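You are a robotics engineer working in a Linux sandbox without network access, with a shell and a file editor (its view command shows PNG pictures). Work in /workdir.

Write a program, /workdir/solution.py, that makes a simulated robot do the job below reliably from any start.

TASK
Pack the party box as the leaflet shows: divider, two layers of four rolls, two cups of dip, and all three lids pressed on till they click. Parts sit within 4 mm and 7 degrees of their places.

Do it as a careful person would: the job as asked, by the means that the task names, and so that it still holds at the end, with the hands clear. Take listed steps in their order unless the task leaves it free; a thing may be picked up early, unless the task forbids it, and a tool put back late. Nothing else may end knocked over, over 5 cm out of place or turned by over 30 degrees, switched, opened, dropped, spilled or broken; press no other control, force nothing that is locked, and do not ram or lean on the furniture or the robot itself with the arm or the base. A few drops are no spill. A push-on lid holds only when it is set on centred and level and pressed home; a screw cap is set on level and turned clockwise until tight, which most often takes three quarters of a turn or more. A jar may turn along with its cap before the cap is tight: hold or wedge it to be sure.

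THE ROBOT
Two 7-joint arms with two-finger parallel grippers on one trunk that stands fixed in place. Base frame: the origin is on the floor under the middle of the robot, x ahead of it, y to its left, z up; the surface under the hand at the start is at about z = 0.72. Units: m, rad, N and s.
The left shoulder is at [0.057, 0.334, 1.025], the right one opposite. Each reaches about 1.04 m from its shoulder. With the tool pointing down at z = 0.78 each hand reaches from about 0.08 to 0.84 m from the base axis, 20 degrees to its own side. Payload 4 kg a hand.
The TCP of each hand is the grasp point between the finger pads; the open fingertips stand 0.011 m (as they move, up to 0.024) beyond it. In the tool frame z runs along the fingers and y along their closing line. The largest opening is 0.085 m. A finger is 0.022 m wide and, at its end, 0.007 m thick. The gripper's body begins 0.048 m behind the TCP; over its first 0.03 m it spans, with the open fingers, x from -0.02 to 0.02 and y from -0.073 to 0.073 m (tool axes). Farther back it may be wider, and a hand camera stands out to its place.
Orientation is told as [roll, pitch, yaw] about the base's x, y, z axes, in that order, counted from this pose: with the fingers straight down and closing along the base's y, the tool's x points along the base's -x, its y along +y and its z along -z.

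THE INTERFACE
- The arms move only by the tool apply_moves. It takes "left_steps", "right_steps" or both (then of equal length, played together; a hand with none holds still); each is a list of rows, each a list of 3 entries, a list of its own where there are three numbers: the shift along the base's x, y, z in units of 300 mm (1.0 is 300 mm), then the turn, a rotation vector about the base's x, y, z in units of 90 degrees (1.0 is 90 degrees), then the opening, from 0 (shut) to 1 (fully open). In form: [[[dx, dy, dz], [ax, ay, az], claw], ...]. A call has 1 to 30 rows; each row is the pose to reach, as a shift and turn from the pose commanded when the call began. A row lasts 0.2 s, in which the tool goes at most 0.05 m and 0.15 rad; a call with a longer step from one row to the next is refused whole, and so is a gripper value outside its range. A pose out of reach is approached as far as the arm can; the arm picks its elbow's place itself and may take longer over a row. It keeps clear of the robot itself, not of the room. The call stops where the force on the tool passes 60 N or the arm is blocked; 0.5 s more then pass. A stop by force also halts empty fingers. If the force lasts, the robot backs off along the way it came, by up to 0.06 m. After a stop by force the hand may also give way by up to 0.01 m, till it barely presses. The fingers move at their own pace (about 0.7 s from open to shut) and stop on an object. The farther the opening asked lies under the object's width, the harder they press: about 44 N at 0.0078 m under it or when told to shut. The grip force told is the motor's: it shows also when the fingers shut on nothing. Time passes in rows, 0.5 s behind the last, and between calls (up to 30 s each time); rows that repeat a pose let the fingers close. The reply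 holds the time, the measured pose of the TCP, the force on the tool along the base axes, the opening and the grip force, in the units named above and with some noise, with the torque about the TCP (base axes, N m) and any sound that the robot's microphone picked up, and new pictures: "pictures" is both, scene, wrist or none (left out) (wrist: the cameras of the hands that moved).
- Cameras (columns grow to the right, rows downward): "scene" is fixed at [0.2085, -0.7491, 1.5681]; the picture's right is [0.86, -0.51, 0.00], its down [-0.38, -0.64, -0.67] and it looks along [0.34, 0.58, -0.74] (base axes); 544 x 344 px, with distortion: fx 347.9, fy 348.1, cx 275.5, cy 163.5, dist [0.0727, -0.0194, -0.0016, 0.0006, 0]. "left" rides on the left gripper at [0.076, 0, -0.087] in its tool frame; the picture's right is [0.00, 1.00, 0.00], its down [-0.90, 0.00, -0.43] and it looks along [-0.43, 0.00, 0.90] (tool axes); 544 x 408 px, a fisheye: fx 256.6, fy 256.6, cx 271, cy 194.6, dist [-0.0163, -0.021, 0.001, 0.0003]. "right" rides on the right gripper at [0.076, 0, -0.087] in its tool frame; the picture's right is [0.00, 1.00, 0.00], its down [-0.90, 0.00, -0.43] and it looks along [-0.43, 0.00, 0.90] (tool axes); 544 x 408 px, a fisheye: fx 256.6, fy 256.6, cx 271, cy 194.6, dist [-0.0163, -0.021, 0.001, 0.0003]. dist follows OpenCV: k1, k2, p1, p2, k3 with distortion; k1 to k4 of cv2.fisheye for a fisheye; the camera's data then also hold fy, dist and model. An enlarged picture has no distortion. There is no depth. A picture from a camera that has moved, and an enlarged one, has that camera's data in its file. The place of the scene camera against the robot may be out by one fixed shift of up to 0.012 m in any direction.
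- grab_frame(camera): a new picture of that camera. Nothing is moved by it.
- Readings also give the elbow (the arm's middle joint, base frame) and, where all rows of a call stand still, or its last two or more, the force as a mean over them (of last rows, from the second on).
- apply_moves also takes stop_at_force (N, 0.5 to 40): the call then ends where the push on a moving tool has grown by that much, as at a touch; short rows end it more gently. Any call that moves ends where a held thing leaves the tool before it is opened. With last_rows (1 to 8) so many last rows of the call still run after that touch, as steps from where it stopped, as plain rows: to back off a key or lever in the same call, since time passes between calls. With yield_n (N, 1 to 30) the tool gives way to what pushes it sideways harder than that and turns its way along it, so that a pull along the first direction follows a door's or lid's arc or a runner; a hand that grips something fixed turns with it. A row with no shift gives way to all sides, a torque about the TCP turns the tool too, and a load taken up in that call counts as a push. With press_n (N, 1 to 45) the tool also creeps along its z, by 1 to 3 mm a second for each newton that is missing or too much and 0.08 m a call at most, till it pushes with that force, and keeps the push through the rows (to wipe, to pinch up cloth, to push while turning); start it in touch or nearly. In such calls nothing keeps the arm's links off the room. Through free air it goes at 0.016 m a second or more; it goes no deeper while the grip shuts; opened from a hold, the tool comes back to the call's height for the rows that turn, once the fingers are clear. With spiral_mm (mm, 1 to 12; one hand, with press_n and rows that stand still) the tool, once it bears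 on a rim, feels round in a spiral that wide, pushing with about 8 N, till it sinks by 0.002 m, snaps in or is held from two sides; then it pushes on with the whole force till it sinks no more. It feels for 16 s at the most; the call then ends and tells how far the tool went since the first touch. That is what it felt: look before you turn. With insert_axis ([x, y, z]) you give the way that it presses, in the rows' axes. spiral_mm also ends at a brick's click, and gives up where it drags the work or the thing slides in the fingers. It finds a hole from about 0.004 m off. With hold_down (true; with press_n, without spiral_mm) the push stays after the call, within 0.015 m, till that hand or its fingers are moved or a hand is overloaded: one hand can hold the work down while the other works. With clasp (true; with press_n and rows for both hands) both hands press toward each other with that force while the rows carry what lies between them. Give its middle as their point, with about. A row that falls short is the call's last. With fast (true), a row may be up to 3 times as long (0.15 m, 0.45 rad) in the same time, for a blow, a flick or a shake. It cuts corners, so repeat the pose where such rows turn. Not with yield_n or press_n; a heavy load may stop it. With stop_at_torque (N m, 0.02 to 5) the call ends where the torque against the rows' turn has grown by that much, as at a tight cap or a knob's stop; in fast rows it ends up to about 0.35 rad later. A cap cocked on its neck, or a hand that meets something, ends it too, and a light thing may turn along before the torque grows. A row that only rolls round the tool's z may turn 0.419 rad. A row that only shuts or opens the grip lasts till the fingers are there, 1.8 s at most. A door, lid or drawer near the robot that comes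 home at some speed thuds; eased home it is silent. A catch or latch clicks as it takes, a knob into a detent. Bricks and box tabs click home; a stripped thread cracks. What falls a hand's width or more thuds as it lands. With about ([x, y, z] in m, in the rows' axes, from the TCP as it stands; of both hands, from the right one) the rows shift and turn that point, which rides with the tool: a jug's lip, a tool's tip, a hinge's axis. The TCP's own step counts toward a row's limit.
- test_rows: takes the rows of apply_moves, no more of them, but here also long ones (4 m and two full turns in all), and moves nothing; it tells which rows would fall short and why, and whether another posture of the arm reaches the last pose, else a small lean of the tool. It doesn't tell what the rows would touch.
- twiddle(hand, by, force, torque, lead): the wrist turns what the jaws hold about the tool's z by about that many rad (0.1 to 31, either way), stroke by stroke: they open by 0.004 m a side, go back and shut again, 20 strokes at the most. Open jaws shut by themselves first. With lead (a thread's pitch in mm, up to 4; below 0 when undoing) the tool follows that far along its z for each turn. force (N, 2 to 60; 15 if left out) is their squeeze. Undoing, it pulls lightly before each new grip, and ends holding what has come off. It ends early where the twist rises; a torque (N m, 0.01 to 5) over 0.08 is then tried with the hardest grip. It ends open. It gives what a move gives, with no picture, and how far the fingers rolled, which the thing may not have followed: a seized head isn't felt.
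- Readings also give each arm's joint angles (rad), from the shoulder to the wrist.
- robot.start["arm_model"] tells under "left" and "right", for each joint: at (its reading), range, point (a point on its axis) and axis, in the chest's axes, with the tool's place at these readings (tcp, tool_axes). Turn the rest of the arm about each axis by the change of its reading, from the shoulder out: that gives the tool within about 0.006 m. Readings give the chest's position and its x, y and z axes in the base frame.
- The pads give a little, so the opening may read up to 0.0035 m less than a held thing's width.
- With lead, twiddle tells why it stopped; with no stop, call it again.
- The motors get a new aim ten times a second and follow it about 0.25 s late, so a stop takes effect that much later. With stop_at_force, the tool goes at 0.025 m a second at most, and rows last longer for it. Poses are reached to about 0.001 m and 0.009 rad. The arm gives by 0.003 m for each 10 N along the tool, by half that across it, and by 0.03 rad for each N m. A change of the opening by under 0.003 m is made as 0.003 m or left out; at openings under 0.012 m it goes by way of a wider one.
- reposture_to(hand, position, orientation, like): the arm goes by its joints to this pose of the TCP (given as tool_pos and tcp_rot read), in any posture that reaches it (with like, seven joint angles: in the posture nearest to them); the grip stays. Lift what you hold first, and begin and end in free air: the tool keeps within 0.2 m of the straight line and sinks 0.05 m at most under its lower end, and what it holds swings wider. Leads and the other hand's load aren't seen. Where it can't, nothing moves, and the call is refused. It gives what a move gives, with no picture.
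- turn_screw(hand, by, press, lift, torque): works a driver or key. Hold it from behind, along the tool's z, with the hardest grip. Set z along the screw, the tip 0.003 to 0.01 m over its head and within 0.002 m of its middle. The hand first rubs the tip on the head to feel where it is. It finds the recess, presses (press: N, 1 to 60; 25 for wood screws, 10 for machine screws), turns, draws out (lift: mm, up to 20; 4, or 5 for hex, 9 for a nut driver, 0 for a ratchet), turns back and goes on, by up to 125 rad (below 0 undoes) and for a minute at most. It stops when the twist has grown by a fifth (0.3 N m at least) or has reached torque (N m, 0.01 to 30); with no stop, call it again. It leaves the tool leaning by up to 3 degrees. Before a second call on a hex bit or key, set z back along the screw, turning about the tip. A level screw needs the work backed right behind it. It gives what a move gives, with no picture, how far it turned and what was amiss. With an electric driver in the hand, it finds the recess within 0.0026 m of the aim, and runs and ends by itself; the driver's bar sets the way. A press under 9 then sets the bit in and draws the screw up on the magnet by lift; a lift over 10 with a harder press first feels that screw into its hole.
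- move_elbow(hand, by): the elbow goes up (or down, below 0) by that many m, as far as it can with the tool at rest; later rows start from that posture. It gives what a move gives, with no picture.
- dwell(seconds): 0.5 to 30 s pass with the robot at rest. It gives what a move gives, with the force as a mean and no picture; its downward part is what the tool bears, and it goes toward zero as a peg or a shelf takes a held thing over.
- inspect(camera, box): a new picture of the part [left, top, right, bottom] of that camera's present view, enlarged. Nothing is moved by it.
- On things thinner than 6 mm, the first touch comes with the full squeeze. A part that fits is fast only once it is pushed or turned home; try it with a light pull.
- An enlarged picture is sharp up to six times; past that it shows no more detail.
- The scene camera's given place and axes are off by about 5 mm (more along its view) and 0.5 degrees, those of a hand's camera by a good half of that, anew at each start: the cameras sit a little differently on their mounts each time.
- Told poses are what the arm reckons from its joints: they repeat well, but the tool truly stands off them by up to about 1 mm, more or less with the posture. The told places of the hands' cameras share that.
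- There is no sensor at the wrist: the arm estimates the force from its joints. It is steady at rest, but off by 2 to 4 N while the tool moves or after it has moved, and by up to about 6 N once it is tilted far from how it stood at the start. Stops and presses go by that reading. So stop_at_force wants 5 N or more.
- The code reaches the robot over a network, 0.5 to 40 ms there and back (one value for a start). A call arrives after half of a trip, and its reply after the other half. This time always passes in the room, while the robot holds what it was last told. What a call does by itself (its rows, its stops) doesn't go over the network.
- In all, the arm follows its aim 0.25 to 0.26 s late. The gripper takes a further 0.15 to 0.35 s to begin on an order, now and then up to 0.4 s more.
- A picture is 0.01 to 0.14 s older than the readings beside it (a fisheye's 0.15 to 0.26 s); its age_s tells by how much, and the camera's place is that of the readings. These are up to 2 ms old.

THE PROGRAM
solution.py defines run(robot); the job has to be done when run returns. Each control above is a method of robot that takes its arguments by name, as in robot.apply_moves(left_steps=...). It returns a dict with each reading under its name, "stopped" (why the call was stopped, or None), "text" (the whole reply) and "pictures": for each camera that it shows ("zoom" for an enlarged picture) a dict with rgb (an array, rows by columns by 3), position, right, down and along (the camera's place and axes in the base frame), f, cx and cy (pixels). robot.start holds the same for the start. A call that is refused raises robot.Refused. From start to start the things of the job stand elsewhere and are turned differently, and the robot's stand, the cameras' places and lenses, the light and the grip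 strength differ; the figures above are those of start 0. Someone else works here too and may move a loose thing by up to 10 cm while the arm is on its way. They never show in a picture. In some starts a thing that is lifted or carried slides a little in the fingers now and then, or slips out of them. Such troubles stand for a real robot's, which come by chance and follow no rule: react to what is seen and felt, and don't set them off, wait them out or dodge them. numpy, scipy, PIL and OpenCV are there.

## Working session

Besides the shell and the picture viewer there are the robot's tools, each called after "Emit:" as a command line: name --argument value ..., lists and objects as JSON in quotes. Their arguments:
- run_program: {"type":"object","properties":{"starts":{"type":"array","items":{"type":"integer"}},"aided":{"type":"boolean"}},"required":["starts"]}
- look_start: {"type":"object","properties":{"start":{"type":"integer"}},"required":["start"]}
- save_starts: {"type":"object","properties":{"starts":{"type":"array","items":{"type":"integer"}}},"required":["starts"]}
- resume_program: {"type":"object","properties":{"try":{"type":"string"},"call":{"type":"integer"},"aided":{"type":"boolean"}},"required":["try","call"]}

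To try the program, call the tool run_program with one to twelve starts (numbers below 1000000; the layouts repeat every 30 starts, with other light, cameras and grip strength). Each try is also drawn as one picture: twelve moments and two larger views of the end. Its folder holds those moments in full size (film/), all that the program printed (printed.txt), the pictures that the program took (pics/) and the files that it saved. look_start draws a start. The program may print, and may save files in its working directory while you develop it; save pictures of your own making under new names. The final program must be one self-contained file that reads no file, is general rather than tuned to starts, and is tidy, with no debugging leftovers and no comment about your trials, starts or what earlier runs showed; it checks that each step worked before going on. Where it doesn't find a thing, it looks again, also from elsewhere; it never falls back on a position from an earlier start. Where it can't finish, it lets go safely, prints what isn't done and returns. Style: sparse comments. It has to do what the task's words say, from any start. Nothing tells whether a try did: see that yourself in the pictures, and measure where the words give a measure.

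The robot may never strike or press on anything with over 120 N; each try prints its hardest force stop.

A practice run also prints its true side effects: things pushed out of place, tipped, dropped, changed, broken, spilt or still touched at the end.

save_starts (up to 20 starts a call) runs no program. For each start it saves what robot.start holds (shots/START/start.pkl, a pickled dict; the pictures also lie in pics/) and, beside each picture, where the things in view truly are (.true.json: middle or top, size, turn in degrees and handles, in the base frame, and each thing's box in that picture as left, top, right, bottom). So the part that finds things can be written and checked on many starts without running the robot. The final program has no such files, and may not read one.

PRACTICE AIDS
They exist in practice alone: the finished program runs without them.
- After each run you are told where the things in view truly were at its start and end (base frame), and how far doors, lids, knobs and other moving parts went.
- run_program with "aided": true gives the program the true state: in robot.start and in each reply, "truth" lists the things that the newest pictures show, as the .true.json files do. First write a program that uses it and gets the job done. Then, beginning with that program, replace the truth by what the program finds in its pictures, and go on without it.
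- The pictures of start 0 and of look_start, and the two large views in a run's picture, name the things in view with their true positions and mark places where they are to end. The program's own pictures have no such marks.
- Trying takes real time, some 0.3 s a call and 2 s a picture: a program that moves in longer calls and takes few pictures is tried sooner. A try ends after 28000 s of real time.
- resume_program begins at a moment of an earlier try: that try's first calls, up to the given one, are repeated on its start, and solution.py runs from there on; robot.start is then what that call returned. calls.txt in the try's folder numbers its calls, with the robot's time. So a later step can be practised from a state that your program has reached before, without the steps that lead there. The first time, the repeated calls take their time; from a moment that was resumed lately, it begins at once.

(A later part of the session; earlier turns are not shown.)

```bash
cd /workdir; wc -l dev/src/*.py; cat dev/src/1core.py
```

```text
  332 dev/src/1core.py
  174 dev/src/2fit.py
  212 dev/src/3shapes.py
  692 dev/src/4job.py
 1410 total
"""Packs the party box in the leaflet's order, measuring everything with the hand cameras."""
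import cv2
import numpy as np
from scipy.fft import fft2, ifft2
from scipy.ndimage import gaussian_filter, gaussian_filter1d, map_coordinates, maximum_filter
from scipy.optimize import least_squares
from scipy.spatial.transform import Rotation as Rot

MM = 0.001
DEG = np.pi / 180
X, Y, Z = np.eye(3)

TABLE = 0.72
FLOOR = TABLE + 4 * MM
RIM = TABLE + 62 * MM

FULL = 85.3 * MM
WRIST = 0.309
NEAREST, REACH = 0.28, 0.72
CAMERA = np.array([0.076, 0, -0.087])
DOWN = Rot.from_euler('y', np.pi)


class Trouble(Exception):
    """The job cannot go on."""


class Missing(Trouble):
    """A part is not to be seen in the box."""


class Slip(Exception):
    """The part is no longer in the hand."""


def unit(v):
    return v / np.linalg.norm(v, axis=-1, keepdims=True)


def heading(angle):
    return np.array([np.cos(angle), np.sin(angle), 0])


def wrap(angle, period=np.pi):
    return (angle + period / 2) % period - period / 2


def level(point, z):
    return np.array([point[0], point[1], z])


def apart(a, b):
    return np.hypot(a[0] - b[0], a[1] - b[1])


def tips(opening):
    """How far the fingertips stand beyond the TCP."""
    return np.sqrt(0.0575 ** 2 - (0.037 - (FULL - opening) / 2) ** 2) - 0.033


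def turned(yaw, lean=(0, 0, 0)):
    return Rot.from_rotvec(lean) * Rot.from_rotvec(yaw * Z)


def handy(yaw):
    """This yaw or its opposite, whichever keeps the hand's camera off the robot's side."""
    return 160 * DEG + wrap(yaw - 160 * DEG)


class Pose:
    """Place of a thing: position, yaw, and a lean about the base's x and y."""

    def __init__(self, at, yaw=0.0, lean=(0.0, 0.0, 0.0)):
        self.at, self.yaw, self.lean = np.array(at, float), yaw, np.array(lean, float)
        self.score = self.shown = 0.0
        self.rot = turned(yaw, lean)
        self.tilt = np.linalg.norm(lean)

    merit = property(lambda self: self.score ** 2 * self.shown)

    @classmethod
    def of(cls, at, rot):
        up = rot.apply(Z)
        axis = np.cross(Z, up)
        lean = axis * np.arccos(np.clip(up[2], -1, 1)) / max(np.linalg.norm(axis), 1e-12)
        return cls(at, (Rot.from_rotvec(-lean) * rot).as_rotvec()[2], lean)

    def __call__(self, local):
        return self.at + self.rot.apply(local)

    def local(self, point):
        return self.rot.inv().apply(point - self.at)

    def moved(self, by):
        return Pose(self.at + by, self.yaw, self.lean)


class View:
    """A picture with its camera, corrected for the way the camera sits on its mount."""

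    def __init__(self, picture, arm):
        self.picture = picture
        self.rgb = picture['rgb'].astype(np.float32)
        u, _, vt = np.linalg.svd(np.array([picture['right'], picture['down'], picture['along']]).T)
        self.told_axes = u @ vt
        self.focal = np.array([picture['f'], picture.get('fy', picture['f'])])
        self.centre = np.array([picture['cx'], picture['cy']]) - 0.5
        self.fisheye = picture.get('model') == 'fisheye'
        self.hand, self.opening = Pose.of(arm.pos, arm.rot), arm.width
        self.load = arm.load and (arm.carried(), arm.load.bulk)
        self.mount(arm.mount)

    def mount(self, error):
        self.eye = self.picture['position'] + self.told_axes @ error[:3]
        self.axes = self.told_axes @ Rot.from_rotvec(error[3:]).as_matrix()

    def project(self, points):
        c = (points - self.eye) @ self.axes
        if not self.fisheye:
            return c[..., :2] / np.maximum(c[..., 2:], 1e-6) * self.focal + self.centre
        r = np.maximum(np.linalg.norm(c[..., :2], axis=-1, keepdims=True), 1e-9)
        t = np.arctan2(r, c[..., 2:])
        return c[..., :2] / r * t * np.polyval(np.r_[self.picture['dist'][::-1], 1], t * t) * self.focal + self.centre

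    def pixel(self, points):
        return np.median(np.linalg.norm(points - self.eye, axis=-1)) / self.focal[0]

    def hides(self, frame, blocks, points):
        eye, ray = frame.local(self.eye), (points - self.eye) @ frame.rot.as_matrix() + 1e-9
        hidden = False
        for low, high in blocks:
            a, b = (low - eye) / ray, (high - eye) / ray
            enter, leave = np.minimum(a, b).max(-1), np.maximum(a, b).min(-1)
            hidden = hidden | (enter < leave) & (0 < leave) & (leave < 0.97)
        return hidden

    def sees(self, points):
        """Whether points lie in the picture and not behind the hand or its load."""
        uv = self.project(points)
        rows, cols = self.rgb.shape[:2]
        ok = (uv > 3).all(-1) & (uv[..., 0] < cols - 4) & (uv[..., 1] < rows - 4)
        ok &= unit(points - self.eye) @ self.axes[:, 2] > np.cos(60 * DEG)
        w, t = self.opening / 2, -tips(self.opening)
        blocks = [((-0.038, -0.045, 0.06), (0.04, 0.045, 0.3)), ((-0.02, -0.075, 0.048), (0.02, 0.075, 0.08))]
        for s in (-1, 1):
            blocks += [((-0.0125, s * (w - 0.001), t - 0.001), (0.0125, s * (w + 0.015), t + 0.039)),
                       ((-0.02, s * min(w + 0.002, 0.02), t + 0.038), (0.02, s * (w + 0.036), 0.05))]
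        ok &= ~self.hides(self.hand, blocks, points)
        if self.load:
            ok &= ~self.hides(*self.load, points)
        return ok

    def sample(self, image, points):
        uv = self.project(points)
        return map_coordinates(image, [uv[..., 1], uv[..., 0]], order=1, mode='nearest')

    def colour(self, points):
        """The median shares of red, green and blue at these points."""
        rgb = np.stack([self.sample(self.rgb[..., i], points) for i in range(3)], -1)
        return np.median(rgb / (rgb.sum(-1, keepdims=True) + 15), 0)


PARKS = {side: (np.array([0.48, y, 1.28]), turned(np.pi, -40 * DEG * Y)) for side, y in (('left', 0.36), ('right', -0.5))}


class Arm:
    def __init__(self, robot, side):
        self.robot, self.side, self.reply = robot, side, robot.start
        self.model = robot.start['arm_model'][side]
        self.chest = np.array(robot.start['chest position'])
        self.shoulder = self.chest + self.model['point'][1]
        self.mount = np.zeros(6)
        self.opening = FULL
        self.load = self.grasp = self.source = None
        self.clicks = 0

    def read(self, name):
        return np.array(self.reply[f'{self.side}_{name}'])

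    pos = property(lambda self: self.read('tool_pos'))
    rot = property(lambda self: Rot.from_euler('xyz', self.read('tcp_rot')))
    width = property(lambda self: float(self.read('gripper_width')))
    squeeze = property(lambda self: float(self.read('gripper_force')))

    def tool_at(self, joints):
        p, r = np.array(self.model['tcp']), Rot.from_matrix(np.array(self.model['tool_axes']).T)
        for i in range(6, -1, -1):
            turn = Rot.from_rotvec(np.array(self.model['axis'][i]) * (joints[i] - self.model['at'][i]))
            p, r = self.model['point'][i] + turn.apply(p - self.model['point'][i]), turn * r
        return p + self.chest, r * DOWN.inv()

    def stretch(self, p, r):
        return np.linalg.norm(p + WRIST * r.apply(Z) - self.shoulder)

    def strain(self, targets, pitch=0.0, margin=0.0):
        """By how much the worst of these poses is too far from the shoulder, or too near."""
        spans = [self.stretch(t.at, t.rot * Rot.from_rotvec(pitch * Y)) for t in targets]
        return max(max(spans) - REACH + margin, NEAREST + margin - min(spans), 0)

    def pitch(self, targets):
        """The least turn about the closing line with which the hand reaches all these poses."""
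        return min(np.arange(-24, 25, 2) * DEG, key=lambda angle: 100 * self.strain(targets, angle) + abs(angle))

    def posture(self, p, r):
        """Goes to a pose with the elbow up and the wrist in the middle of its range."""
        def miss(joints):
            a, b = self.tool_at(joints)
            return np.r_[a - p, 0.3 * (b * r.inv()).as_rotvec(), 0.002 * joints[2]]
        like = least_squares(miss, [0, 0.6, 0, 1.4, 0, 1.1, 0]).x
        self.reply = self.robot.reposture_to(hand=self.side, position=[float(a) for a in p],
                                             orientation=r.as_euler('xyz').tolist(), like=like.tolist())

    def raise_elbow(self):
        """Keeps the elbow up, away from whatever stands beside the table."""
        axis = unit(self.pos + WRIST * self.rot.apply(Z) - self.shoulder)
        out = self.read('elbow') - self.shoulder
        out -= (out @ axis) * axis
        sag = np.linalg.norm(out) * np.hypot(*axis[:2]) - out[2]
        if sag > 10 * MM:
            self.reply = self.robot.move_elbow(hand=self.side, by=float(sag))
            log('  elbow', self.side, round(sag / MM), np.round((self.read('elbow') - self.shoulder - (self.read('elbow') - self.shoulder) @ axis * axis - out) / MM))

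    def play(self, rows, **options):
        """Plays (shift, turn) rows; tells why they were stopped, if they were."""
        claw = float(np.clip(self.opening / FULL, 0, 1))
        steps = [[(np.asarray(d) / 0.3).tolist(), (np.asarray(t) / (np.pi / 2)).tolist(), claw] for d, t in rows]
        self.reply = self.robot.apply_moves(**{self.side + '_steps': steps}, **options)
        stopped = self.reply['stopped']
        self.clicks += any(word in str(self.reply.get('heard')) for word in ('snap', 'click'))
        log('HEARD', self.reply['heard']) if self.reply.get('heard') else None
        log('STOP', stopped[:110]) if stopped else None
        if stopped and self.load and 'left the tool' in stopped:
            raise Slip
        return stopped

    def shift(self, by, turn=(0, 0, 0), step=0.035, hold=0, **options):
        by, turn = np.asarray(by, float), np.asarray(turn, float)
        count = int(max(1, np.ceil(np.linalg.norm(by) / step), np.ceil(np.linalg.norm(turn) / 0.14)))
        while count:
            part = min(count, 30 - hold)
            rows = [(by * (i + 1) / count, turn * (i + 1) / count) for i in range(part)]
            by, turn, count = by - rows[-1][0], turn - rows[-1][1], count - part
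            stopped = self.play(rows + rows[-1:] * (0 if count else hold), **options)
            if stopped:
                return stopped
        return None

    def go(self, p, r=None, **options):
        if r is None:
            return self.shift(p - self.pos, **options)
        return self.shift(p - self.pos, (r * self.rot.inv()).as_rotvec(), **options)

    def travel(self, p, r, hold=0):
        """Moves in free air: up first, or down last."""
        if self.pos[2] < self.clear() - 3 * MM:
            self.free(level(self.pos, self.clear()), self.rot)
        self.raise_elbow()
        if p[2] < self.clear() - 3 * MM:
            self.free(level(p, self.clear()), r)
        self.free(p, r, hold)

    def free(self, p, r, hold=0):
        stopped = self.go(p, r, hold=hold)
        if stopped:
            raise Trouble(f'the {self.side} arm was stopped: {stopped}')

    def clear(self):
        """The height of the TCP at which the hand and its load pass over everything."""
        below = self.pos[2] - self.carried().at[2] + self.load.height if self.load else 0
        return RIM + max(50 * MM, below + 14 * MM)

    def settle(self, p, r, within=0.5 * MM, pivot=(0, 0, 0)):
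        """Homes in on a pose, judged at a pivot of the hand. Tiny steps are ignored by the arm unless it hops."""
        for _ in range(20):
            miss = p + r.apply(pivot) - self.pos - self.rot.apply(pivot)
            twist = (r * self.rot.inv()).as_rotvec()
            leaning = np.hypot(*twist[:2]) > 0.6 * DEG
            if np.hypot(*miss[:2]) < within and abs(miss[2]) < 0.7 * MM and abs(twist[2]) < within * 10 and not leaning:
                return
            step = miss * (1.0 if np.linalg.norm(miss) > MM else 0.4)
            turn = twist * (0.7 * leaning, 0.7 * leaning, 0.7)
            back = 0.8 * DEG * Z * (abs(twist[2]) >= within * 10)
            self.play([(step + 2 * MM * Z, turn - back), (step, turn)])

    def wait(self, rows=1, **options):
        return self.play([(np.zeros(3), np.zeros(3))] * rows, **options)

    def grip(self, opening):
        self.opening = opening
        self.wait()

    def hold(self, pose):
        self.grasp = self.rot.inv().apply(pose.at - self.pos), self.rot.inv() * pose.rot

    def carried(self):
        return Pose.of(self.pos + self.rot.apply(self.grasp[0]), self.rot * self.grasp[1])

    def hand_for(self, goal):
        """The pose of the hand at which its load is at the goal."""
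        r = goal.rot * self.grasp[1].inv()
        return goal.at - r.apply(self.grasp[0]), r

    def let_go(self, opening):
        self.load = None
        self.grip(opening)

    def park(self):
        self.travel(level(self.pos, max(self.pos[2], RIM + 0.15)), self.rot)
        self.travel(*PARKS[self.side])

    def look(self, point, height, yaw=np.pi, ahead=0.03, side=0.0, tilt=0.0):
        """A picture from above a point, leaning as far as the reach demands."""
        axis = np.cross(Z, unit(level(self.shoulder - point, 0)))
        for lean in np.arange(0, 46, 3) * DEG:
            r = Rot.from_rotvec(axis * lean) * turned(yaw, -tilt * Y)
            p = point + (r * DOWN).apply(np.array([ahead, side, -height]) - CAMERA)
            p[2] = max(p[2], self.clear() - 10 * MM + 0.05 * lean)
            if self.stretch(p, r) < REACH:
                break
        self.travel(p, r, hold=4)
        return self.view()

    def view(self):
        return View(self.robot.grab_frame(camera=self.side)['pictures'][self.side], self)

    def zoom(self, wide, points):
        """An enlarged picture of these points, from the pose at which `wide` was taken."""
        uv = wide.project(points)
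        middle, half = (uv.min(0) + uv.max(0)) / 2, max(np.ptp(uv, axis=0).max() / 2, 20)
        size = np.array(wide.rgb.shape[1::-1]) - 1
        box = np.r_[np.clip(middle - half, 0, size - 20), np.clip(middle + half, 20, size)]
        return View(self.robot.inspect(camera=self.side, box=[int(a) for a in box])['pictures']['zoom'], self)
```

```bash
cd /workdir; cat dev/src/2fit.py dev/src/3shapes.py
```

```text
# An outline has a row for each edge point: place, outward and lengthwise direction, and kind.
# The kind is the width of a bright line, or one of these:
FADES, EITHER = 0.0, -1.0

def line(a, b, outward, width=0.0, step=3 * MM):
    a, b = np.array(a, float), np.array(b, float)
    t = np.linspace(0, 1, max(int(np.linalg.norm(b - a) / step) + 2, 5))[:, None]
    return np.c_[a + t * (b - a), np.tile(np.r_[outward, unit(b - a), width], (len(t), 1))]


def rectangle(length, breadth, z, width=0.0, corner=8 * MM):
    a, b = length / 2, breadth / 2
    sides = [line((corner - a, s * b, z), (a - corner, s * b, z), s * Y, width) for s in (-1, 1)]
    return np.vstack(sides + [line((s * a, corner - b, z), (s * a, b - corner, z), s * X, width) for s in (-1, 1)])


def circle(radius, z, width=0.0, count=72):
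    out = np.array([heading(a) for a in np.arange(count) * 2 * np.pi / count])
    return np.c_[radius * out + z * Z, out, np.cross(Z, out), np.full(count, width)]


def bound(rings, eye, pick):
    """The outermost or innermost of several (radius, height) rings, as seen from the eye."""
    circles = np.array([circle(radius, z) for radius, z in rings])
    spans = [(radius * eye[2] - z * (circles[0, :, 3:6] @ eye)) / (eye[2] - z) for radius, z in rings]
    return circles[pick(spans, axis=0), np.arange(circles.shape[1])]


def block(size, eye, step=3 * MM):
    """The silhouette of a block, as seen from the eye."""
    half = np.array(size) / 2
    centre, edges = -half[2] * Z, []
    for i, along in enumerate(np.eye(3)):
        for signs in ((1, 1), (1, -1), (-1, 1), (-1, -1)):
            corner = np.insert(signs, i, 0)
            if (corner * (eye - centre) > half).sum() == 1:
                middle, run = centre + corner * half, along * max(half[i] - 2 * MM, 0.2 * MM)
                outward = unit(np.cross(along, middle - eye))
                outward *= np.sign(outward @ (middle - centre))
                edges.append(line(middle - run, middle + run, outward, step=min(step, np.linalg.norm(run) / 7)))
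    return np.vstack(edges)


def trace(view, image, points, outward, along, widths, reach):
    """How far out each edge is found from where it is expected, and how strong it is."""
    pixel = view.pixel(points)
    d, reach = pixel / 3, max(reach, 1.2 * pixel)
    margin = max(widths.max(), 0) / 2 + 4 * pixel
    offsets = np.arange(-int((reach + margin) / d), int((reach + margin) / d) + 1) * d
    spread = np.linspace(-1.2 * MM, 1.2 * MM, 5)
    grid = (points[:, None, None] + outward[:, None, None] * offsets[:, None, None]
            + along[:, None, None] * spread[:, None])
    slope = gaussian_filter1d(view.sample(image, grid).mean(2), 2.0, axis=1, order=1) * 3
    near = slope[:, np.abs(offsets) <= reach]
    slope[(widths == EITHER) & (near.max(1) > -near.min(1))] *= -1
    n, k = np.arange(len(points))[:, None], np.arange(len(offsets))
    half = np.where(widths > 0, np.maximum(np.round(widths / 2 / d), 3), 0).astype(int)[:, None]
    falls = np.maximum(-slope[n, np.clip(k + half, 0, k[-1])], 0)
    rises = np.maximum(slope[n, np.clip(k - half, 0, k[-1])], 0)
    strength = np.where(half > 0, np.sqrt(rises * falls), falls) * (np.abs(offsets) <= reach)
    best = strength.argmax(1)[:, None]

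    def peak(curve, near):
        window = np.clip(near + np.arange(-2, 3), 1, k[-1] - 1)
        i = np.take_along_axis(window, curve[n, window].argmax(1)[:, None], 1)
        a, b, c = curve[n, i - 1], curve[n, i], curve[n, i + 1]
        return (offsets[i] + d * np.clip((a - c) / np.minimum(2 * (a - 2 * b + c), -1e-9), -1, 1))[:, 0]

    outer = peak(-slope, best + half)
    return np.where(widths > 0, (outer + peak(slope, best - half)) / 2, outer), strength[n, best][:, 0]


def fit(views, shape, pose, free='xya', reaches=(4, 2, 1.2, 0.8), mount=None):
    """Moves an outline onto the edges in the views; a given camera mount is refined in place with it.

    `free` names what may change, in the thing's own axes: x, y, z, a (yaw), r (roll), p (pitch).
    The pose tells what share of the edges is shown, and as its score what share of those was met.
    """
    first, index = pose, [i for i, name in enumerate('xyzrpa') if name in free]
    images = [shape.tone(view.rgb) for view in views]

    def posed(x):
        change = np.zeros(6)
        change[index] = x[:len(index)]
        shift, turn = turned(pose.yaw).apply(change.reshape(2, 3))
        if mount is not None:
            mount[:] = x[len(index):]
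            for view in views:
                view.mount(mount)
        return Pose(pose.at + shift, pose.yaw + turn[2], pose.lean + level(turn, 0))

    for reach in reaches:
        found, expected, total = [], 0, 0
        for view, image in zip(views, images):
            edges = shape.outline(pose.local(view.eye))
            total += len(edges)
            edges = edges[view.sees(pose(edges[:, :3]))]
            expected += len(edges)
            if len(edges) < 8:
                continue
            points, outward, along = pose(edges[:, :3]), pose.rot.apply(edges[:, 3:6]), pose.rot.apply(edges[:, 6:9])
            offset, strength = trace(view, image, points, outward, along, edges[:, 9], reach * MM)
            points = points + outward * offset[:, None]
            uv = view.project(points)
            normal = (view.project(points + along * MM) - uv)[:, ::-1] * (1, -1)
            normal /= ((view.project(points + outward * MM) - uv) * normal).sum(1, keepdims=True) + 1e-9
            normal /= shape.slack + shape.blur * view.pixel(points) / MM
            keep = strength > shape.contrast
            found.append((view, edges[keep, :3], uv[keep], normal[keep]))
        if sum(len(f[1]) for f in found) < 12:
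            return pose.moved(0)

        def misses(x):
            trial = posed(x)
            gaps = [((view.project(trial(p)) - uv) * normal).sum(1) for view, p, uv, normal in found]
            return np.concatenate(gaps + [0.08 * (x - start) / MM])

        start = np.r_[np.zeros(len(index)), mount if mount is not None else []]
        result = least_squares(misses, start, loss='cauchy', f_scale=max(0.5, reach / 3), x_scale=MM, max_nfev=25)
        pose = posed(result.x)
    pose.misses = result.fun[:-len(start)]
    pose.score, pose.shown = (np.abs(pose.misses) < shape.near).sum() / expected, expected / total
    if shape.stand_in and pose.score < 0.8:
        return max(pose, fit(views, shape.stand_in, first, free, reaches), key=lambda pose: pose.score)
    return pose


def search(view, shape, centre, radius, count):
    """Likely places of a shape that lies level near `centre`, by matching edge directions on a map of the view."""
    step = 1.5 * MM
    n = cv2.getOptimalDFTSize(int(2 * (radius + shape.size) / step))
    ticks = (np.arange(n) - n // 2) * step
    edges = shape.outline(10 * Z)
    plane = edges[:, 2].max()
    edges = edges[edges[:, 2] > plane - 2 * MM]
    grid = centre + np.stack([*np.meshgrid(ticks, ticks, indexing='ij'), np.full((n, n), plane)], -1)
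    image = view.sample(shape.tone(view.rgb), grid).astype(np.float32)
    gx, gy = np.gradient(cv2.GaussianBlur(image, None, 0.7))
    field = (gx + 1j * gy) ** 2 / (gx ** 2 + gy ** 2 + shape.faint ** 2) * view.sees(grid)
    spectrum = fft2((gaussian_filter(field.real, 1.0) + 1j * gaussian_filter(field.imag, 1.0)).astype(np.complex64))
    yaws = np.arange(0, np.pi, 2.5 * DEG) if 'a' in shape.free else [0.0]
    maps = []
    for yaw in yaws:
        place, outward = ((edges[:, i] + 1j * edges[:, i + 1]) * np.exp(1j * yaw) for i in (0, 3))
        kernel = np.zeros((n, n), np.complex64)
        np.add.at(kernel, tuple(np.round(a / step).astype(int) for a in (place.real, place.imag)), outward ** 2)
        maps.append(ifft2(spectrum * np.conj(fft2(kernel))).real / len(edges))
    match, which = np.max(maps, 0), np.argmax(maps, 0)
    match[np.linalg.norm(grid - centre, axis=-1) > radius] = 0
    peaks = np.argwhere((match == maximum_filter(match, 9)) & (match > 0.12))
    peaks = sorted(map(tuple, peaks), key=lambda at: -match[at])[:count]
    return [Pose(grid[at] - plane * Z, yaws[which[at]]) for at in peaks]


def detect(view, shape, centre, radius, count=10, guesses=()):
    """All such things near `centre`, the best fit first. Large ones also show their height."""
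    free = shape.free + 'z' * (shape.size > 0.08)
    guesses = [*guesses, *search(view, shape, centre, radius, count)]
    found = [fit([view], shape, guess, free, (4, 2, 1.2)) for guess in guesses]
    kept = []
    for pose in sorted(found, key=lambda pose: -pose.merit):
        alone = all(apart(pose.at, other.at) > shape.spacing for other in kept)
        if alone and abs(pose.at[2] - centre[2]) < 15 * MM and shape.is_at(view, pose):
            kept.append(pose)
    return kept


def confirmed(view, shape, pose):
    """Whether the thing is there. A middling fit may be a partial match, so it has to be the best one around."""
    if not shape.is_at(view, pose):
        return False
    return pose.score > 0.9 or any(apart(other.at, pose.at) < 4 * MM for other in detect(view, shape, pose.at, 0.11, 6, [pose]))


# From higher up, the edges of a small thing blur into one.
AFAR = 0.27


def paleness(rgb):
    return rgb[..., 1:].mean(-1)


def log_paleness(rgb):
    return 100 * np.log(paleness(rgb) + 20)


def yellowness(rgb):
    return rgb[..., 1] - rgb[..., 2]


def yellow_share(rgb):
    return 200 * yellowness(rgb) / (rgb[..., 1] + rgb[..., 2] + 20)


def solid(x, y, depth):
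    return [(np.array([-x, -y, -depth]) * MM, np.array([x, y, 0]) * MM)]


class Shape:
    """A kind of thing. Its origin is the middle of its top, and the fingers close along its y."""
    tone = staticmethod(paleness)
    contrast, faint, sure = 2.0, 4.0, 0.6
    slack, blur, near, spacing = 0.25, 0.4, 1.0, 45 * MM
    free, loose, stand_in = 'xya', 'xyzarp', None

    @classmethod
    def is_at(cls, view, pose):
        return pose.score > cls.sure and pose.shown > 0.3 and cls.tinted(view, pose)

    @staticmethod
    def tinted(view, pose):
        return True


class Box(Shape):
    """Its x points to the rolls' end."""
    name, height, size = 'box', 58 * MM, 0.125
    near, spacing, slot, ribs = 1.6, 0.11, -35 * MM, -14 * MM

    @staticmethod
    def outline(eye):
        return rectangle(203.2 * MM, 123.2 * MM, 0, 2 * MM)

    @classmethod
    def ribbed(cls, view, pose):
        """How much the ribs of the divider's slot stand out where this pose would have them."""
        points = pose([(cls.slot + u * MM, s * v * MM, cls.ribs) for s in (-1, 1) for v in (55.5, 57, 58.5)
                       for u in (-7, -3, 0, 3, 7)])
        tones = view.sample(paleness(view.rgb), points).reshape(-1, 5)
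        lines = np.minimum(tones[:, 1] - tones[:, 0], tones[:, 3] - tones[:, 4])
        return np.clip(lines, -15, 15) @ view.sees(points).reshape(-1, 5).all(1)


class Yellow(Shape):
    tone = staticmethod(yellowness)

    @staticmethod
    def tinted(view, pose):
        red, green, blue = view.colour(pose(line(-25 * MM * X, 25 * MM * X, Y)[:, :3] - MM * Z))
        return min(red, green) > 1.35 * blue


class Divider(Yellow):
    name, height, size, bulk = 'divider', 54 * MM, 0.065, solid(59, 2, 54)
    contrast, faint, blur, sure, loose = 2.5, 6.0, 1.0, 0.75, 'xyr'
    depth, width, openings = 20 * MM, 3 * MM, (30, 10, 0)

    @staticmethod
    def outline(eye):
        return block((118 * MM, 3 * MM, 54 * MM), eye)


class HeldDivider(Divider):
    """The fingers shade it and hide all but one end; they also set its yaw."""
    tone = staticmethod(yellow_share)

    @staticmethod
    def outline(eye):
        edges = block((118 * MM, 3 * MM, 54 * MM), eye, 1.5 * MM)
        return edges[edges[:, 0] < -20 * MM]


class Liner(Shape):
    name, height, size, bulk = 'liner', 26 * MM, 0.09, solid(57, 63.5, 26)
    contrast, spacing = 0.8, 0.11
    depth, width, openings = 19 * MM, 3 * MM, (25, 10, 0)

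    @staticmethod
    def outline(eye):
        walls = [((-54, y, 1), (54, y, 1), Y) for y in (-62, 0, 62)]
        ribs = [((-42, y, -13), (42, y, -13), Y) for y in (-31, 31)]
        bars = [((x, s * 6, -13), (x, s * 54, -13), X) for x in (-47.5, 47.5) for s in (-1, 1)]
        return np.vstack([line(np.array(a) * MM, np.array(b) * MM, out, 3 * MM) for a, b, out in walls + ribs + bars])


class Roll(Yellow):
    """Its origin is its middle. The jaws close to less than a millimetre under its width, or they would crush it."""
    name, height, size, bulk = 'roll', 10 * MM, 0.05, solid(42, 11, 10)
    radius, straight, axis = 9 * MM, 32.8 * MM, 1.2 * MM * Z
    contrast, faint, sure, loose = 1.5, 5.0, 0.8, 'xya'
    slack, blur, spacing = 1.0, 0.6, 18 * MM
    depth, width, openings = 8.8 * MM, 20 * MM, (34, 26, 20.2)

    @classmethod
    def outline(cls, eye):
        eye = eye - cls.axis
        toward, edges = unit(eye * (0, 1, 1)), []
        near, across = min(cls.radius / np.hypot(eye[1], eye[2]), 1), np.cross(X, toward)
        for s in (-1, 1):
            out = near * toward + s * np.sqrt(1 - near ** 2) * across
            edges.append(line(out * cls.radius - 30 * MM * X, out * cls.radius + 30 * MM * X, out, step=4 * MM))
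            ray = unit(eye - s * cls.straight * X)
            end = unit(s * X - s * ray[0] * ray)
            for angle in np.linspace(-45, 45, 10) * DEG:
                out = end * np.cos(angle) + across * np.sin(angle)
                edges.append(np.r_[s * cls.straight * X + out * cls.radius, out, np.cross(ray, out), FADES][None])
        return np.vstack(edges) + np.r_[cls.axis, np.zeros(7)]


class Cup(Shape):
    name, height, size, bulk, radius = 'cup', 36 * MM, 0.03, solid(23, 23, 36), 25.75 * MM
    blur, free, loose = 0.9, 'xy', 'xyz'
    depth, width, openings = 12 * MM, 49.5 * MM, (64, 54, 46)

    @classmethod
    def outline(cls, eye):
        if eye[2] > AFAR:
            return circle(25.2 * MM, -MM, 2 * MM)
        rim = bound([(cls.radius, 0), (cls.radius, -3.8 * MM)], eye, np.argmax)
        dip = bound([(24.55 * MM, 0), (23.9 * MM, -7.3 * MM)], eye, np.argmin)
        dip[:, 3:6] *= -1
        return np.vstack([rim, dip])

    @staticmethod
    def tinted(view, pose):
        return view.colour(pose(circle(14 * MM, -7 * MM)[:, :3]))[0] > 0.42


class HeldCup(Cup):
    """A cup gives a little in the grip."""

    @classmethod
    def outline(cls, eye):
        edges = Cup.outline(eye)
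        edges[:, 1] *= 0.98
        return edges


class CupLid(Shape):
    name, height, size, bulk, radius = 'cup lid', 9 * MM, 0.03, solid(26, 26, 9), 28.2 * MM
    contrast, slack, free, loose = 0.7, 0.6, 'xy', 'xyzrp'
    depth, width, openings = 7.8 * MM, 56 * MM, (64, 59, 53.5)

    @classmethod
    def outline(cls, eye):
        if eye[2] > AFAR:
            return bound([(cls.radius, 0), (cls.radius, -cls.height)], eye, np.argmax)
        skirt = circle(cls.radius, -cls.height, EITHER)
        shown = ((eye - skirt[:, :3]) * skirt[:, 3:6]).sum(1) > 0
        return np.vstack([circle(cls.radius, 0, EITHER), skirt[shown]])

    @staticmethod
    def tinted(view, pose):
        return np.ptp(view.colour(pose(circle(12 * MM, 0)[:, :3]))) < 0.12


class FineLid(CupLid):
    """For measuring it in the hand and on its cup."""
    slack = 0.25


class GlaringLid(Shape):
    """The box lid's silhouette, which shows even where glare washes out the bright line of its skirt."""
    tone = staticmethod(log_paleness)

    @staticmethod
    def outline(eye):
        return rectangle(213.4 * MM, 133.4 * MM, -15.5 * MM, FADES, 12 * MM)


class BoxLid(Shape):
    """Its top is that of its blue handle."""
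    name, height, size, bulk, home = 'box lid', 25 * MM, 0.125, solid(28, 7, 16), 17.5 * MM
    contrast, slack, spacing = 1.2, 0.5, 0.11
    loose, stand_in = 'xyza', GlaringLid
    depth, width, openings = 14 * MM, 14 * MM, (36, 18, 0)

    @staticmethod
    def outline(eye):
        return rectangle(211 * MM, 131 * MM, -23.3 * MM, 2.4 * MM, 12 * MM)

    @staticmethod
    def tinted(view, pose):
        red, _, blue = view.colour(pose(line(-20 * MM * X, 20 * MM * X, Y)[:, :3]))
        return blue > 1.6 * red


class ShutBox(GlaringLid):
    @staticmethod
    def outline(eye):
        return GlaringLid.outline(eye) + np.r_[(BoxLid.home + MM) * Z, np.zeros(7)]


IN_HAND = {Divider: HeldDivider, Cup: HeldCup, CupLid: FineLid}
```

```bash
cd /workdir; sed -n 1,360p dev/src/4job.py
```

```text
LINER_AT = 35 * MM
FLUTES = (-15.5 * MM, 15.5 * MM, -46.5 * MM, 46.5 * MM)
CUPS_AT = (-68.5 * MM, 29.7 * MM)
SEATED = 4.2 * MM


def around(point, radius):
    return point + radius * np.array([X, -X, Y, -Y])


def fingertips(point, r, opening):
    """The pose of a hand, turned by r, whose fingertips are over this point and reach down to it."""
    return point + r.apply(Z) * tips(opening) + abs(r.apply(X)[2]) * 11 * MM * Z, r


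def resting(shape, at, yaw=0.0):
    return Pose(level(at, FLOOR + shape.height), yaw)


class Packer:
    def __init__(self, robot):
        self.arms = Arm(robot, 'right'), Arm(robot, 'left')
        self.box, self.rim = None, Box
        self.overview, self.sightings = [], {}
        self.empty = list(FLUTES)

    clicks = property(lambda self: sum(arm.clicks for arm in self.arms))

    # Finding things

    def use(self, arm):
        if arm is not self.arm:
            self.arm.park()
            self.arm = arm

    def spot(self, u, v, z, turn=0.0):
        """A place in the box, with a yaw that suits the hand."""
        return Pose(level(self.box([u, v, 0]), z), handy(self.box.yaw + turn))

    def middle(self):
        return self.box.at if self.box else np.array([0.47, -0.2, TABLE])

    def is_loose(self, shape, pose):
        return shape is Box or (np.abs(self.box.local(pose.at)[:2]) > (0.11, 0.07)).any()

    def survey(self, points):
        self.sightings = {}
        self.overview = [(self.arm.look(level(p, TABLE), 0.44, ahead=0.09, tilt=15 * DEG), p) for p in points]

    def sighted(self, shape):
        if shape not in self.sightings:
            self.sightings[shape] = kept = []
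            for view, point in self.overview:
                for pose in detect(view, shape, resting(shape, point).at, 0.3, 16):
                    if self.is_loose(shape, pose) and all(apart(pose.at, other.at) > shape.spacing for other in kept):
                        kept.append(pose)
            kept.sort(key=lambda pose: -pose.score)
            kept[:] = [pose for pose in kept if pose.score > kept[0].score - 0.25]
            log('sighted', shape.name, len(kept), kept)
        return self.sightings[shape]

    def facing(self, shape, pose):
        """The hand's yaw and lead for a look. A box lid in the hand is held so that it frames the box."""
        if self.arm.load is BoxLid:
            return handy(pose.yaw), CAMERA[0]
        return handy(pose.yaw + np.pi / 2) if shape in (Box, BoxLid) else np.pi, 0.03

    def examine(self, shape, guess):
        """Looks closely at a thing and follows it if it was moved. Gives its pose and the picture."""
        height = 0.19
        for _ in range(5):
            view = self.arm.look(guess.at, height, *self.facing(shape, guess))
            pose = fit([view], shape, guess, shape.free, (6, 3, 1.5, 1))
            if not shape.is_at(view, pose) or pose.score < 0.9:
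                found = detect(view, shape, guess.at, 0.17, guesses=[pose])
                found = [p for p in found if self.is_loose(shape, p) or not self.is_loose(shape, guess)]
                found = [p for p in found if p.merit > 0.5 * found[0].merit]
                log('search', shape.name, height, pose, found)
                pose = min(found, key=lambda p: apart(p.at, guess.at), default=None)
            if pose is None:
                if height > 0.2:
                    break
                height = 0.34
                continue
            pose = Pose(pose.at, guess.yaw + wrap(pose.yaw - guess.yaw))
            if height < 0.2 and apart(pose.at, guess.at) < 30 * MM:
                return pose, view
            guess, height = pose, 0.19
        return None, None

    def find(self, shape, choose=lambda sightings: sightings[0]):
        sweeps = ([(0, 0)] if shape is Box else [(0, -0.28), (0, 0.3)], [(0.1, -0.4), (0.1, 0), (0.1, 0.4)],
                  [(-0.12, 0.4), (-0.12, 0), (-0.12, -0.4)], None)
        for sweep in sweeps:
            while self.sighted(shape):
                guess = choose(self.sighted(shape))
                self.sighted(shape).remove(guess)
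                pose, view = self.examine(shape, guess)
                if pose:
                    return pose, view
            if sweep:
                self.survey([self.middle() + (x, y, 0) for x, y in sweep])
        raise Trouble(f'no {shape.name} to be found')

    def see_box(self):
        pose, view = self.examine(Box, self.box)
        if pose is None:
            self.overview, self.sightings = [], {}
            pose, view = self.find(Box)
        log('box', pose, apart(pose.at, self.box.at) / MM) if apart(pose.at, self.box.at) > 3 * MM else None
        guess = Pose(level(pose.at, RIM), self.box.yaw + wrap(pose.yaw - self.box.yaw))
        self.box = fit([view], Box, guess, 'xya', (1.5, 1))
        return view

    def calibrate(self, arm):
        """Finds the box and, from seeing it in several ways, how the camera sits on the hand."""
        self.use(arm)
        self.sightings = {Box: [self.box] if self.box else []}
        for x, y in ((0, 0), (0.1, 0.1), (0, 0), (0, -0.25), (0, 0.3), (-0.1, 0), (0, 0)):
            for guess in self.sighted(Box)[:1]:
                views = [arm.look(guess.at, height, yaw * DEG, side=side) for yaw, height, side in
                         ((180, 0.3, 0), (110, 0.22, 0), (180, 0.2, 0.1), (180, 0.2, -0.1), (250, 0.22, 0), (180, 0.16, 0))]
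                box = fit(views, Box, Pose(level(guess.at, RIM), guess.yaw), 'xya', (7, 5, 3, 1.5, 0.8), arm.mount)
                scores = [fit([view], Box, box, 'z', (1,)).score for view in views]
                log('mount', arm.side, np.round(arm.mount[:3] / MM, 1), np.round(arm.mount[3:] / DEG, 2), box, np.round(scores, 2))
                if min(scores) > 0.6:
                    ways = [Pose(box.at, box.yaw + turn) for turn in (0, np.pi)]
                    log('ribs', [[round(Box.ribbed(view, way)) for view in views] for way in ways])
                    self.box = max(ways, key=lambda way: sum(Box.ribbed(view, way) for view in views))
                    return
                arm.mount[:] = 0
            self.survey([self.middle() + (x, y, 0)])
        raise Trouble('the box cannot be seen clearly')

    def prepare(self):
        right, left = self.arms
        left.posture(*PARKS['left'])
        right.posture(np.array([0.42, -0.25, 1.06]), turned(np.pi))
        self.calibrate(right)
        self.calibrate(left)
        self.use(right)
        self.overview, self.sightings = [], {}

    def still_there(self, view):
        box = fit([view], self.rim, self.box, 'xya', (2.5, 1.2, 0.8))
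        log('  box', np.round(self.box.local(box.at)[:2] / MM, 2), round((box.yaw - self.box.yaw) / DEG, 2), round(box.score, 2)) if box.score < 0.7 or apart(box.at, self.box.at) > MM else None
        if box.score < 0.45 or apart(box.at, self.box.at) > 2.5 * MM:
            return False
        self.box = box
        return True

    def visit(self, approach):
        """Goes to a pose by the box, anew if the box was moved meanwhile. Gives the picture from there."""
        for _ in range(4):
            view = approach()
            if self.still_there(view):
                return view
            self.see_box()
        raise Trouble('the box does not stay in its place')

    # Handling things

    def roomy_yaw(self, shape, pose, view):
        """The way to take a round thing for which the fingers come down on the plainest ground."""
        spots = np.array([(x * MM, s * (shape.radius + y * MM), -shape.depth)
                          for s in (-1, 1) for x in range(-12, 13, 3) for y in range(4, 19, 2)])

        def cost(yaw):
            way = Pose(pose.at, yaw)
            tones = np.log(view.sample(view.rgb.sum(-1), way(spots)) + 30).reshape(2, -1)
            return np.ptp(tones, axis=1).sum() + 10 * abs(self.arm.pitch([way])) + 0.1 * abs(yaw - np.pi)
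        return min(np.arange(90, 271, 15) * DEG, key=cost)

    def fetch(self, shape, goal):
        """Finds a part, with the arm that best reaches both it and its goal."""
        def choose(sightings):
            def effort(choice):
                arm, pose = choice
                strain = arm.strain([p.moved(0.03 * Z) for p in (pose, goal)], margin=0.02)
                return strain + 0.005 * (arm is not self.arm) + 0.01 * apart(pose.at, goal.at) - 0.1 * pose.score
            arm, pose = min(((arm, pose) for arm in self.arms for pose in sightings), key=effort)
            self.use(arm)
            return pose
        return self.find(shape, choose)

    def close_on(self, shape):
        """Tells whether the jaws have closed on the part."""
        arm = self.arm
        for opening in shape.openings[1:]:
            arm.grip(opening * MM)
        if shape is Roll:
            # The jaws end a little wider with each grip, then much narrower: only that grip holds a roll.
            before = 0
            for _ in range(10):
                arm.grip(24 * MM)
                arm.grip(19.9 * MM)
                if arm.width < max(before - 0.25 * MM, 19.65 * MM):
                    break
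                before = arm.width
            log('grip', arm.width, arm.squeeze)
            return 18 * MM < arm.width < 20.35 * MM
        log('grip', arm.width, arm.squeeze)
        return abs(arm.width - shape.width) < max(2 * MM, 0.07 * shape.width) and arm.squeeze > 4

    def pick(self, shape, pose, first, goal):
        """Picks up a part that was seen in the `first` picture."""
        arm = self.arm
        pose = Pose(pose.at, handy(pose.yaw) if 'a' in shape.free else self.roomy_yaw(shape, pose, first))
        pitch = Rot.from_rotvec(arm.pitch([pose.moved(0.03 * Z), goal.moved(0.04 * Z)]) * Y)
        arm.source, arm.opening = pose, shape.openings[0] * MM
        above = (shape.depth + 25 * MM) * Z

        p, r = fingertips(pose.at - shape.depth * Z, pose.rot * pitch, shape.width)
        arm.travel(p + above, r, hold=3)
        view = arm.view()
        top = fit([first, view], shape, pose, shape.free + 'z', (4, 2, 1.2)).at[2]
        log('  top', round((top - FLOOR - shape.height) / MM, 1))
        top = min((FLOOR + shape.height, TABLE + shape.height, top), key=lambda z: abs(z - top) + 3 * MM * (z == top))
        near = fit([view], shape, Pose(level(pose.at, top), pose.yaw), shape.free, (3, 1.5, 1))
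        log('near', shape.name, near, np.round((near.at - pose.at) / MM, 1), 'pitch', round(pitch.as_rotvec()[1] / DEG))
        if apart(near.at, pose.at) > 4 * MM or not confirmed(view, shape, near):
            raise Slip

        arm.source = pose = near
        p, r = fingertips(pose.at - shape.depth * Z, pose.rot * pitch, shape.width)
        arm.go(p + above - 5 * MM * Z, r)
        if arm.go(p, r, step=0.005, stop_at_force=7):
            log('  pick stopped', round((arm.pos[2] - p[2]) / MM, 1))
            if arm.pos[2] > p[2] + 0.7 * shape.depth:
                raise Slip
            # A finger may stand on a tray's edge, and pass it with the jaws narrower.
            arm.shift(3 * MM * Z)
            arm.grip(shape.openings[1] * MM)
            if arm.go(p, r, step=0.002, stop_at_force=7):
                log('  pick stopped again', round((arm.pos[2] - p[2]) / MM, 1))
                p[2] = max(p[2], arm.pos[2] + MM)
        arm.settle(p, r, 0.8 * MM)
        held = self.close_on(shape)
        if not held and shape is Roll:
            # It may lie against a tray's edge, which was then between the jaws.
            arm.grip(shape.openings[0] * MM)
            arm.settle(p + 6.5 * MM * Z, r, 0.8 * MM)
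            held = self.close_on(shape)
        if not held:
            raise Slip
        arm.load = shape
        arm.hold(pose if shape.width > 15 * MM else Pose.of(pose.at, arm.rot * pitch.inv()))
        self.rise()

    def regard(self, view, zoom=False):
        """Measures how the load sits in the hand."""
        arm, expected = self.arm, self.arm.carried()
        shape = IN_HAND.get(arm.load, arm.load)
        pose = max((fit([view], shape, expected, shape.loose, reaches) for reaches in ((1, 0.6), (3, 2, 1.2, 0.8))),
                   key=lambda p: p.score)
        if pose.score < 0.75:
            starts = [Pose(expected([x, 0, z]), expected.yaw, expected.lean + expected.rot.apply(Y) * pitch)
                      for x in (-6 * MM, 0, 6 * MM) for z in (0, -4 * MM) for pitch in (-8 * DEG, 0, 8 * DEG)]
            poses = [fit([view], shape, start, shape.loose, (4, 2, 1.2, 0.8)) for start in starts]
            pose = max([pose] + poses, key=lambda p: p.score - 10 * np.linalg.norm(p.at - expected.at))
        if pose.score < 0.45:
            log('not in hand', pose)
            raise Slip
        if zoom:
            view = arm.zoom(view, around(pose.at - shape.height / 2 * Z, shape.size + 6 * MM))
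            pose = fit([view], shape, pose, shape.loose, (1, 0.6, 0.4))
        log('held', shape.name, np.round(expected.local(pose.at) / MM, 1), np.round((expected.rot.inv() * pose.rot).as_rotvec() / DEG, 1), round(pose.score, 2)) if pose.score < 0.75 or np.linalg.norm(expected.local(pose.at)) > 1.5 * MM else None
        arm.hold(pose)
        return view

    def hover(self, goal, z, turn=0.0):
        """The load over its goal, with its bottom at this height."""
        return Pose(level(goal.at, z + self.arm.load.height), goal.yaw + turn)

    def over(self, goal, z):
        """The load over its goal, with the fingertips at this height."""
        p, r = self.arm.hand_for(goal)
        lowest = min((p + r.apply([x, 0, -tips(self.arm.width)]))[2] for x in (-11 * MM, 11 * MM))
        return goal.moved((z - lowest) * Z)

    def bring(self, aim, gap=5 * MM):
        """Carries the load over its place, a gap above the rim."""
        def approach():
            arm.travel(*arm.hand_for(self.hover(aim(), RIM + gap)), hold=3)
            return arm.view()

        arm = self.arm
        if arm.load is not Roll:
            self.regard(self.see_box())
        return self.visit(approach)

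    def home_in(self, goal, within):
        arm = self.arm
        p, r = arm.hand_for(goal)
        arm.settle(p, r, within, r.inv().apply(goal.at - arm.load.height * Z - p))

    def lower(self, goal, within=2.5 * MM):
        """Lowers the load until it stands on something. Tells whether that is at its goal."""
        arm = self.arm
        arm.shift((goal.at[2] - 1.5 * MM - arm.carried().at[2]) * Z, step=0.003, stop_at_force=8)
        log('lowered', round((arm.carried().at[2] - goal.at[2]) / MM, 1), arm.read('wrist_force'), bool(arm.reply['stopped']))
        return arm.carried().at[2] < goal.at[2] + within

    def rise(self):
        self.arm.go(level(self.arm.pos, self.arm.clear()), step=0.02)

    def release(self, opening):
        self.arm.let_go(opening)
        self.rise()

    def poise(self, point, yaw):
        """Holds the shut fingertips just over a point in the box. Tells whether the box has stayed."""
        arm = self.arm
        arm.opening = 0.0
        p, r = fingertips(point, turned(yaw) * Rot.from_rotvec(arm.pitch([Pose(point + tips(0) * Z, yaw)]) * Y), 0)
        arm.travel(p + 25 * MM * Z, r, hold=3)
        if not self.still_there(arm.view()):
            return False
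        arm.go(p + 4 * MM * Z, r, step=0.01, stop_at_force=8)
        if not arm.reply['stopped']:
            arm.settle(p + 4 * MM * Z, r, 0.7 * MM)
        return True

    def nudge(self, point, way, yaw=None, depth=4 * MM):
        """Slides a thing by a light touch on its top."""
        arm = self.arm
        if self.poise(point, handy(np.arctan2(way[1], way[0]) + np.pi / 2) if yaw is None else yaw):
            arm.shift(-(4 * MM + depth) * Z, step=0.0006, stop_at_force=6)
            log('  nudge', np.round(self.box.rot.inv().apply(way)[:2] / MM, 1), 'touch', round((arm.pos[2] - tips(0) - point[2]) / MM, 1), bool(arm.reply['stopped']), arm.read('wrist_force'))
            arm.shift(way, step=0.0008)
        self.rise()

    def push(self, point, yaw):
        """Presses on a lid until it clicks, or as hard as any lid could need."""
        arm, clicks = self.arm, self.arm.clicks
        if self.poise(point, yaw):
            lowest = arm.pos[2] - 12 * MM
            while arm.clicks == clicks and arm.read('wrist_force')[2] < 51 and arm.pos[2] > lowest:
                if arm.shift(-2.5 * MM * Z, step=0.0013, hold=1):
                    break
            log('  push', round((arm.pos[2] - lowest) / MM - 8, 1), arm.read('wrist_force'), arm.clicks > clicks)
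        self.rise()

    def attempt(self, shape, aim, place, secure):
        """Takes a part, places it and makes sure of it; again if it was moved away, slipped or went astray."""
        astray = None
        for _ in range(7):
            try:
                pose, view = astray or self.fetch(shape, aim())
                self.pick(shape, pose, view, aim())
                place()
            except Slip:
                arm = self.arm
                log('SLIP', shape.name, arm.pos, bool(arm.load))
                last = arm.carried() if arm.load else arm.source
                self.release(max(arm.opening, shape.openings[1] * MM))
                if self.is_loose(shape, last):
```

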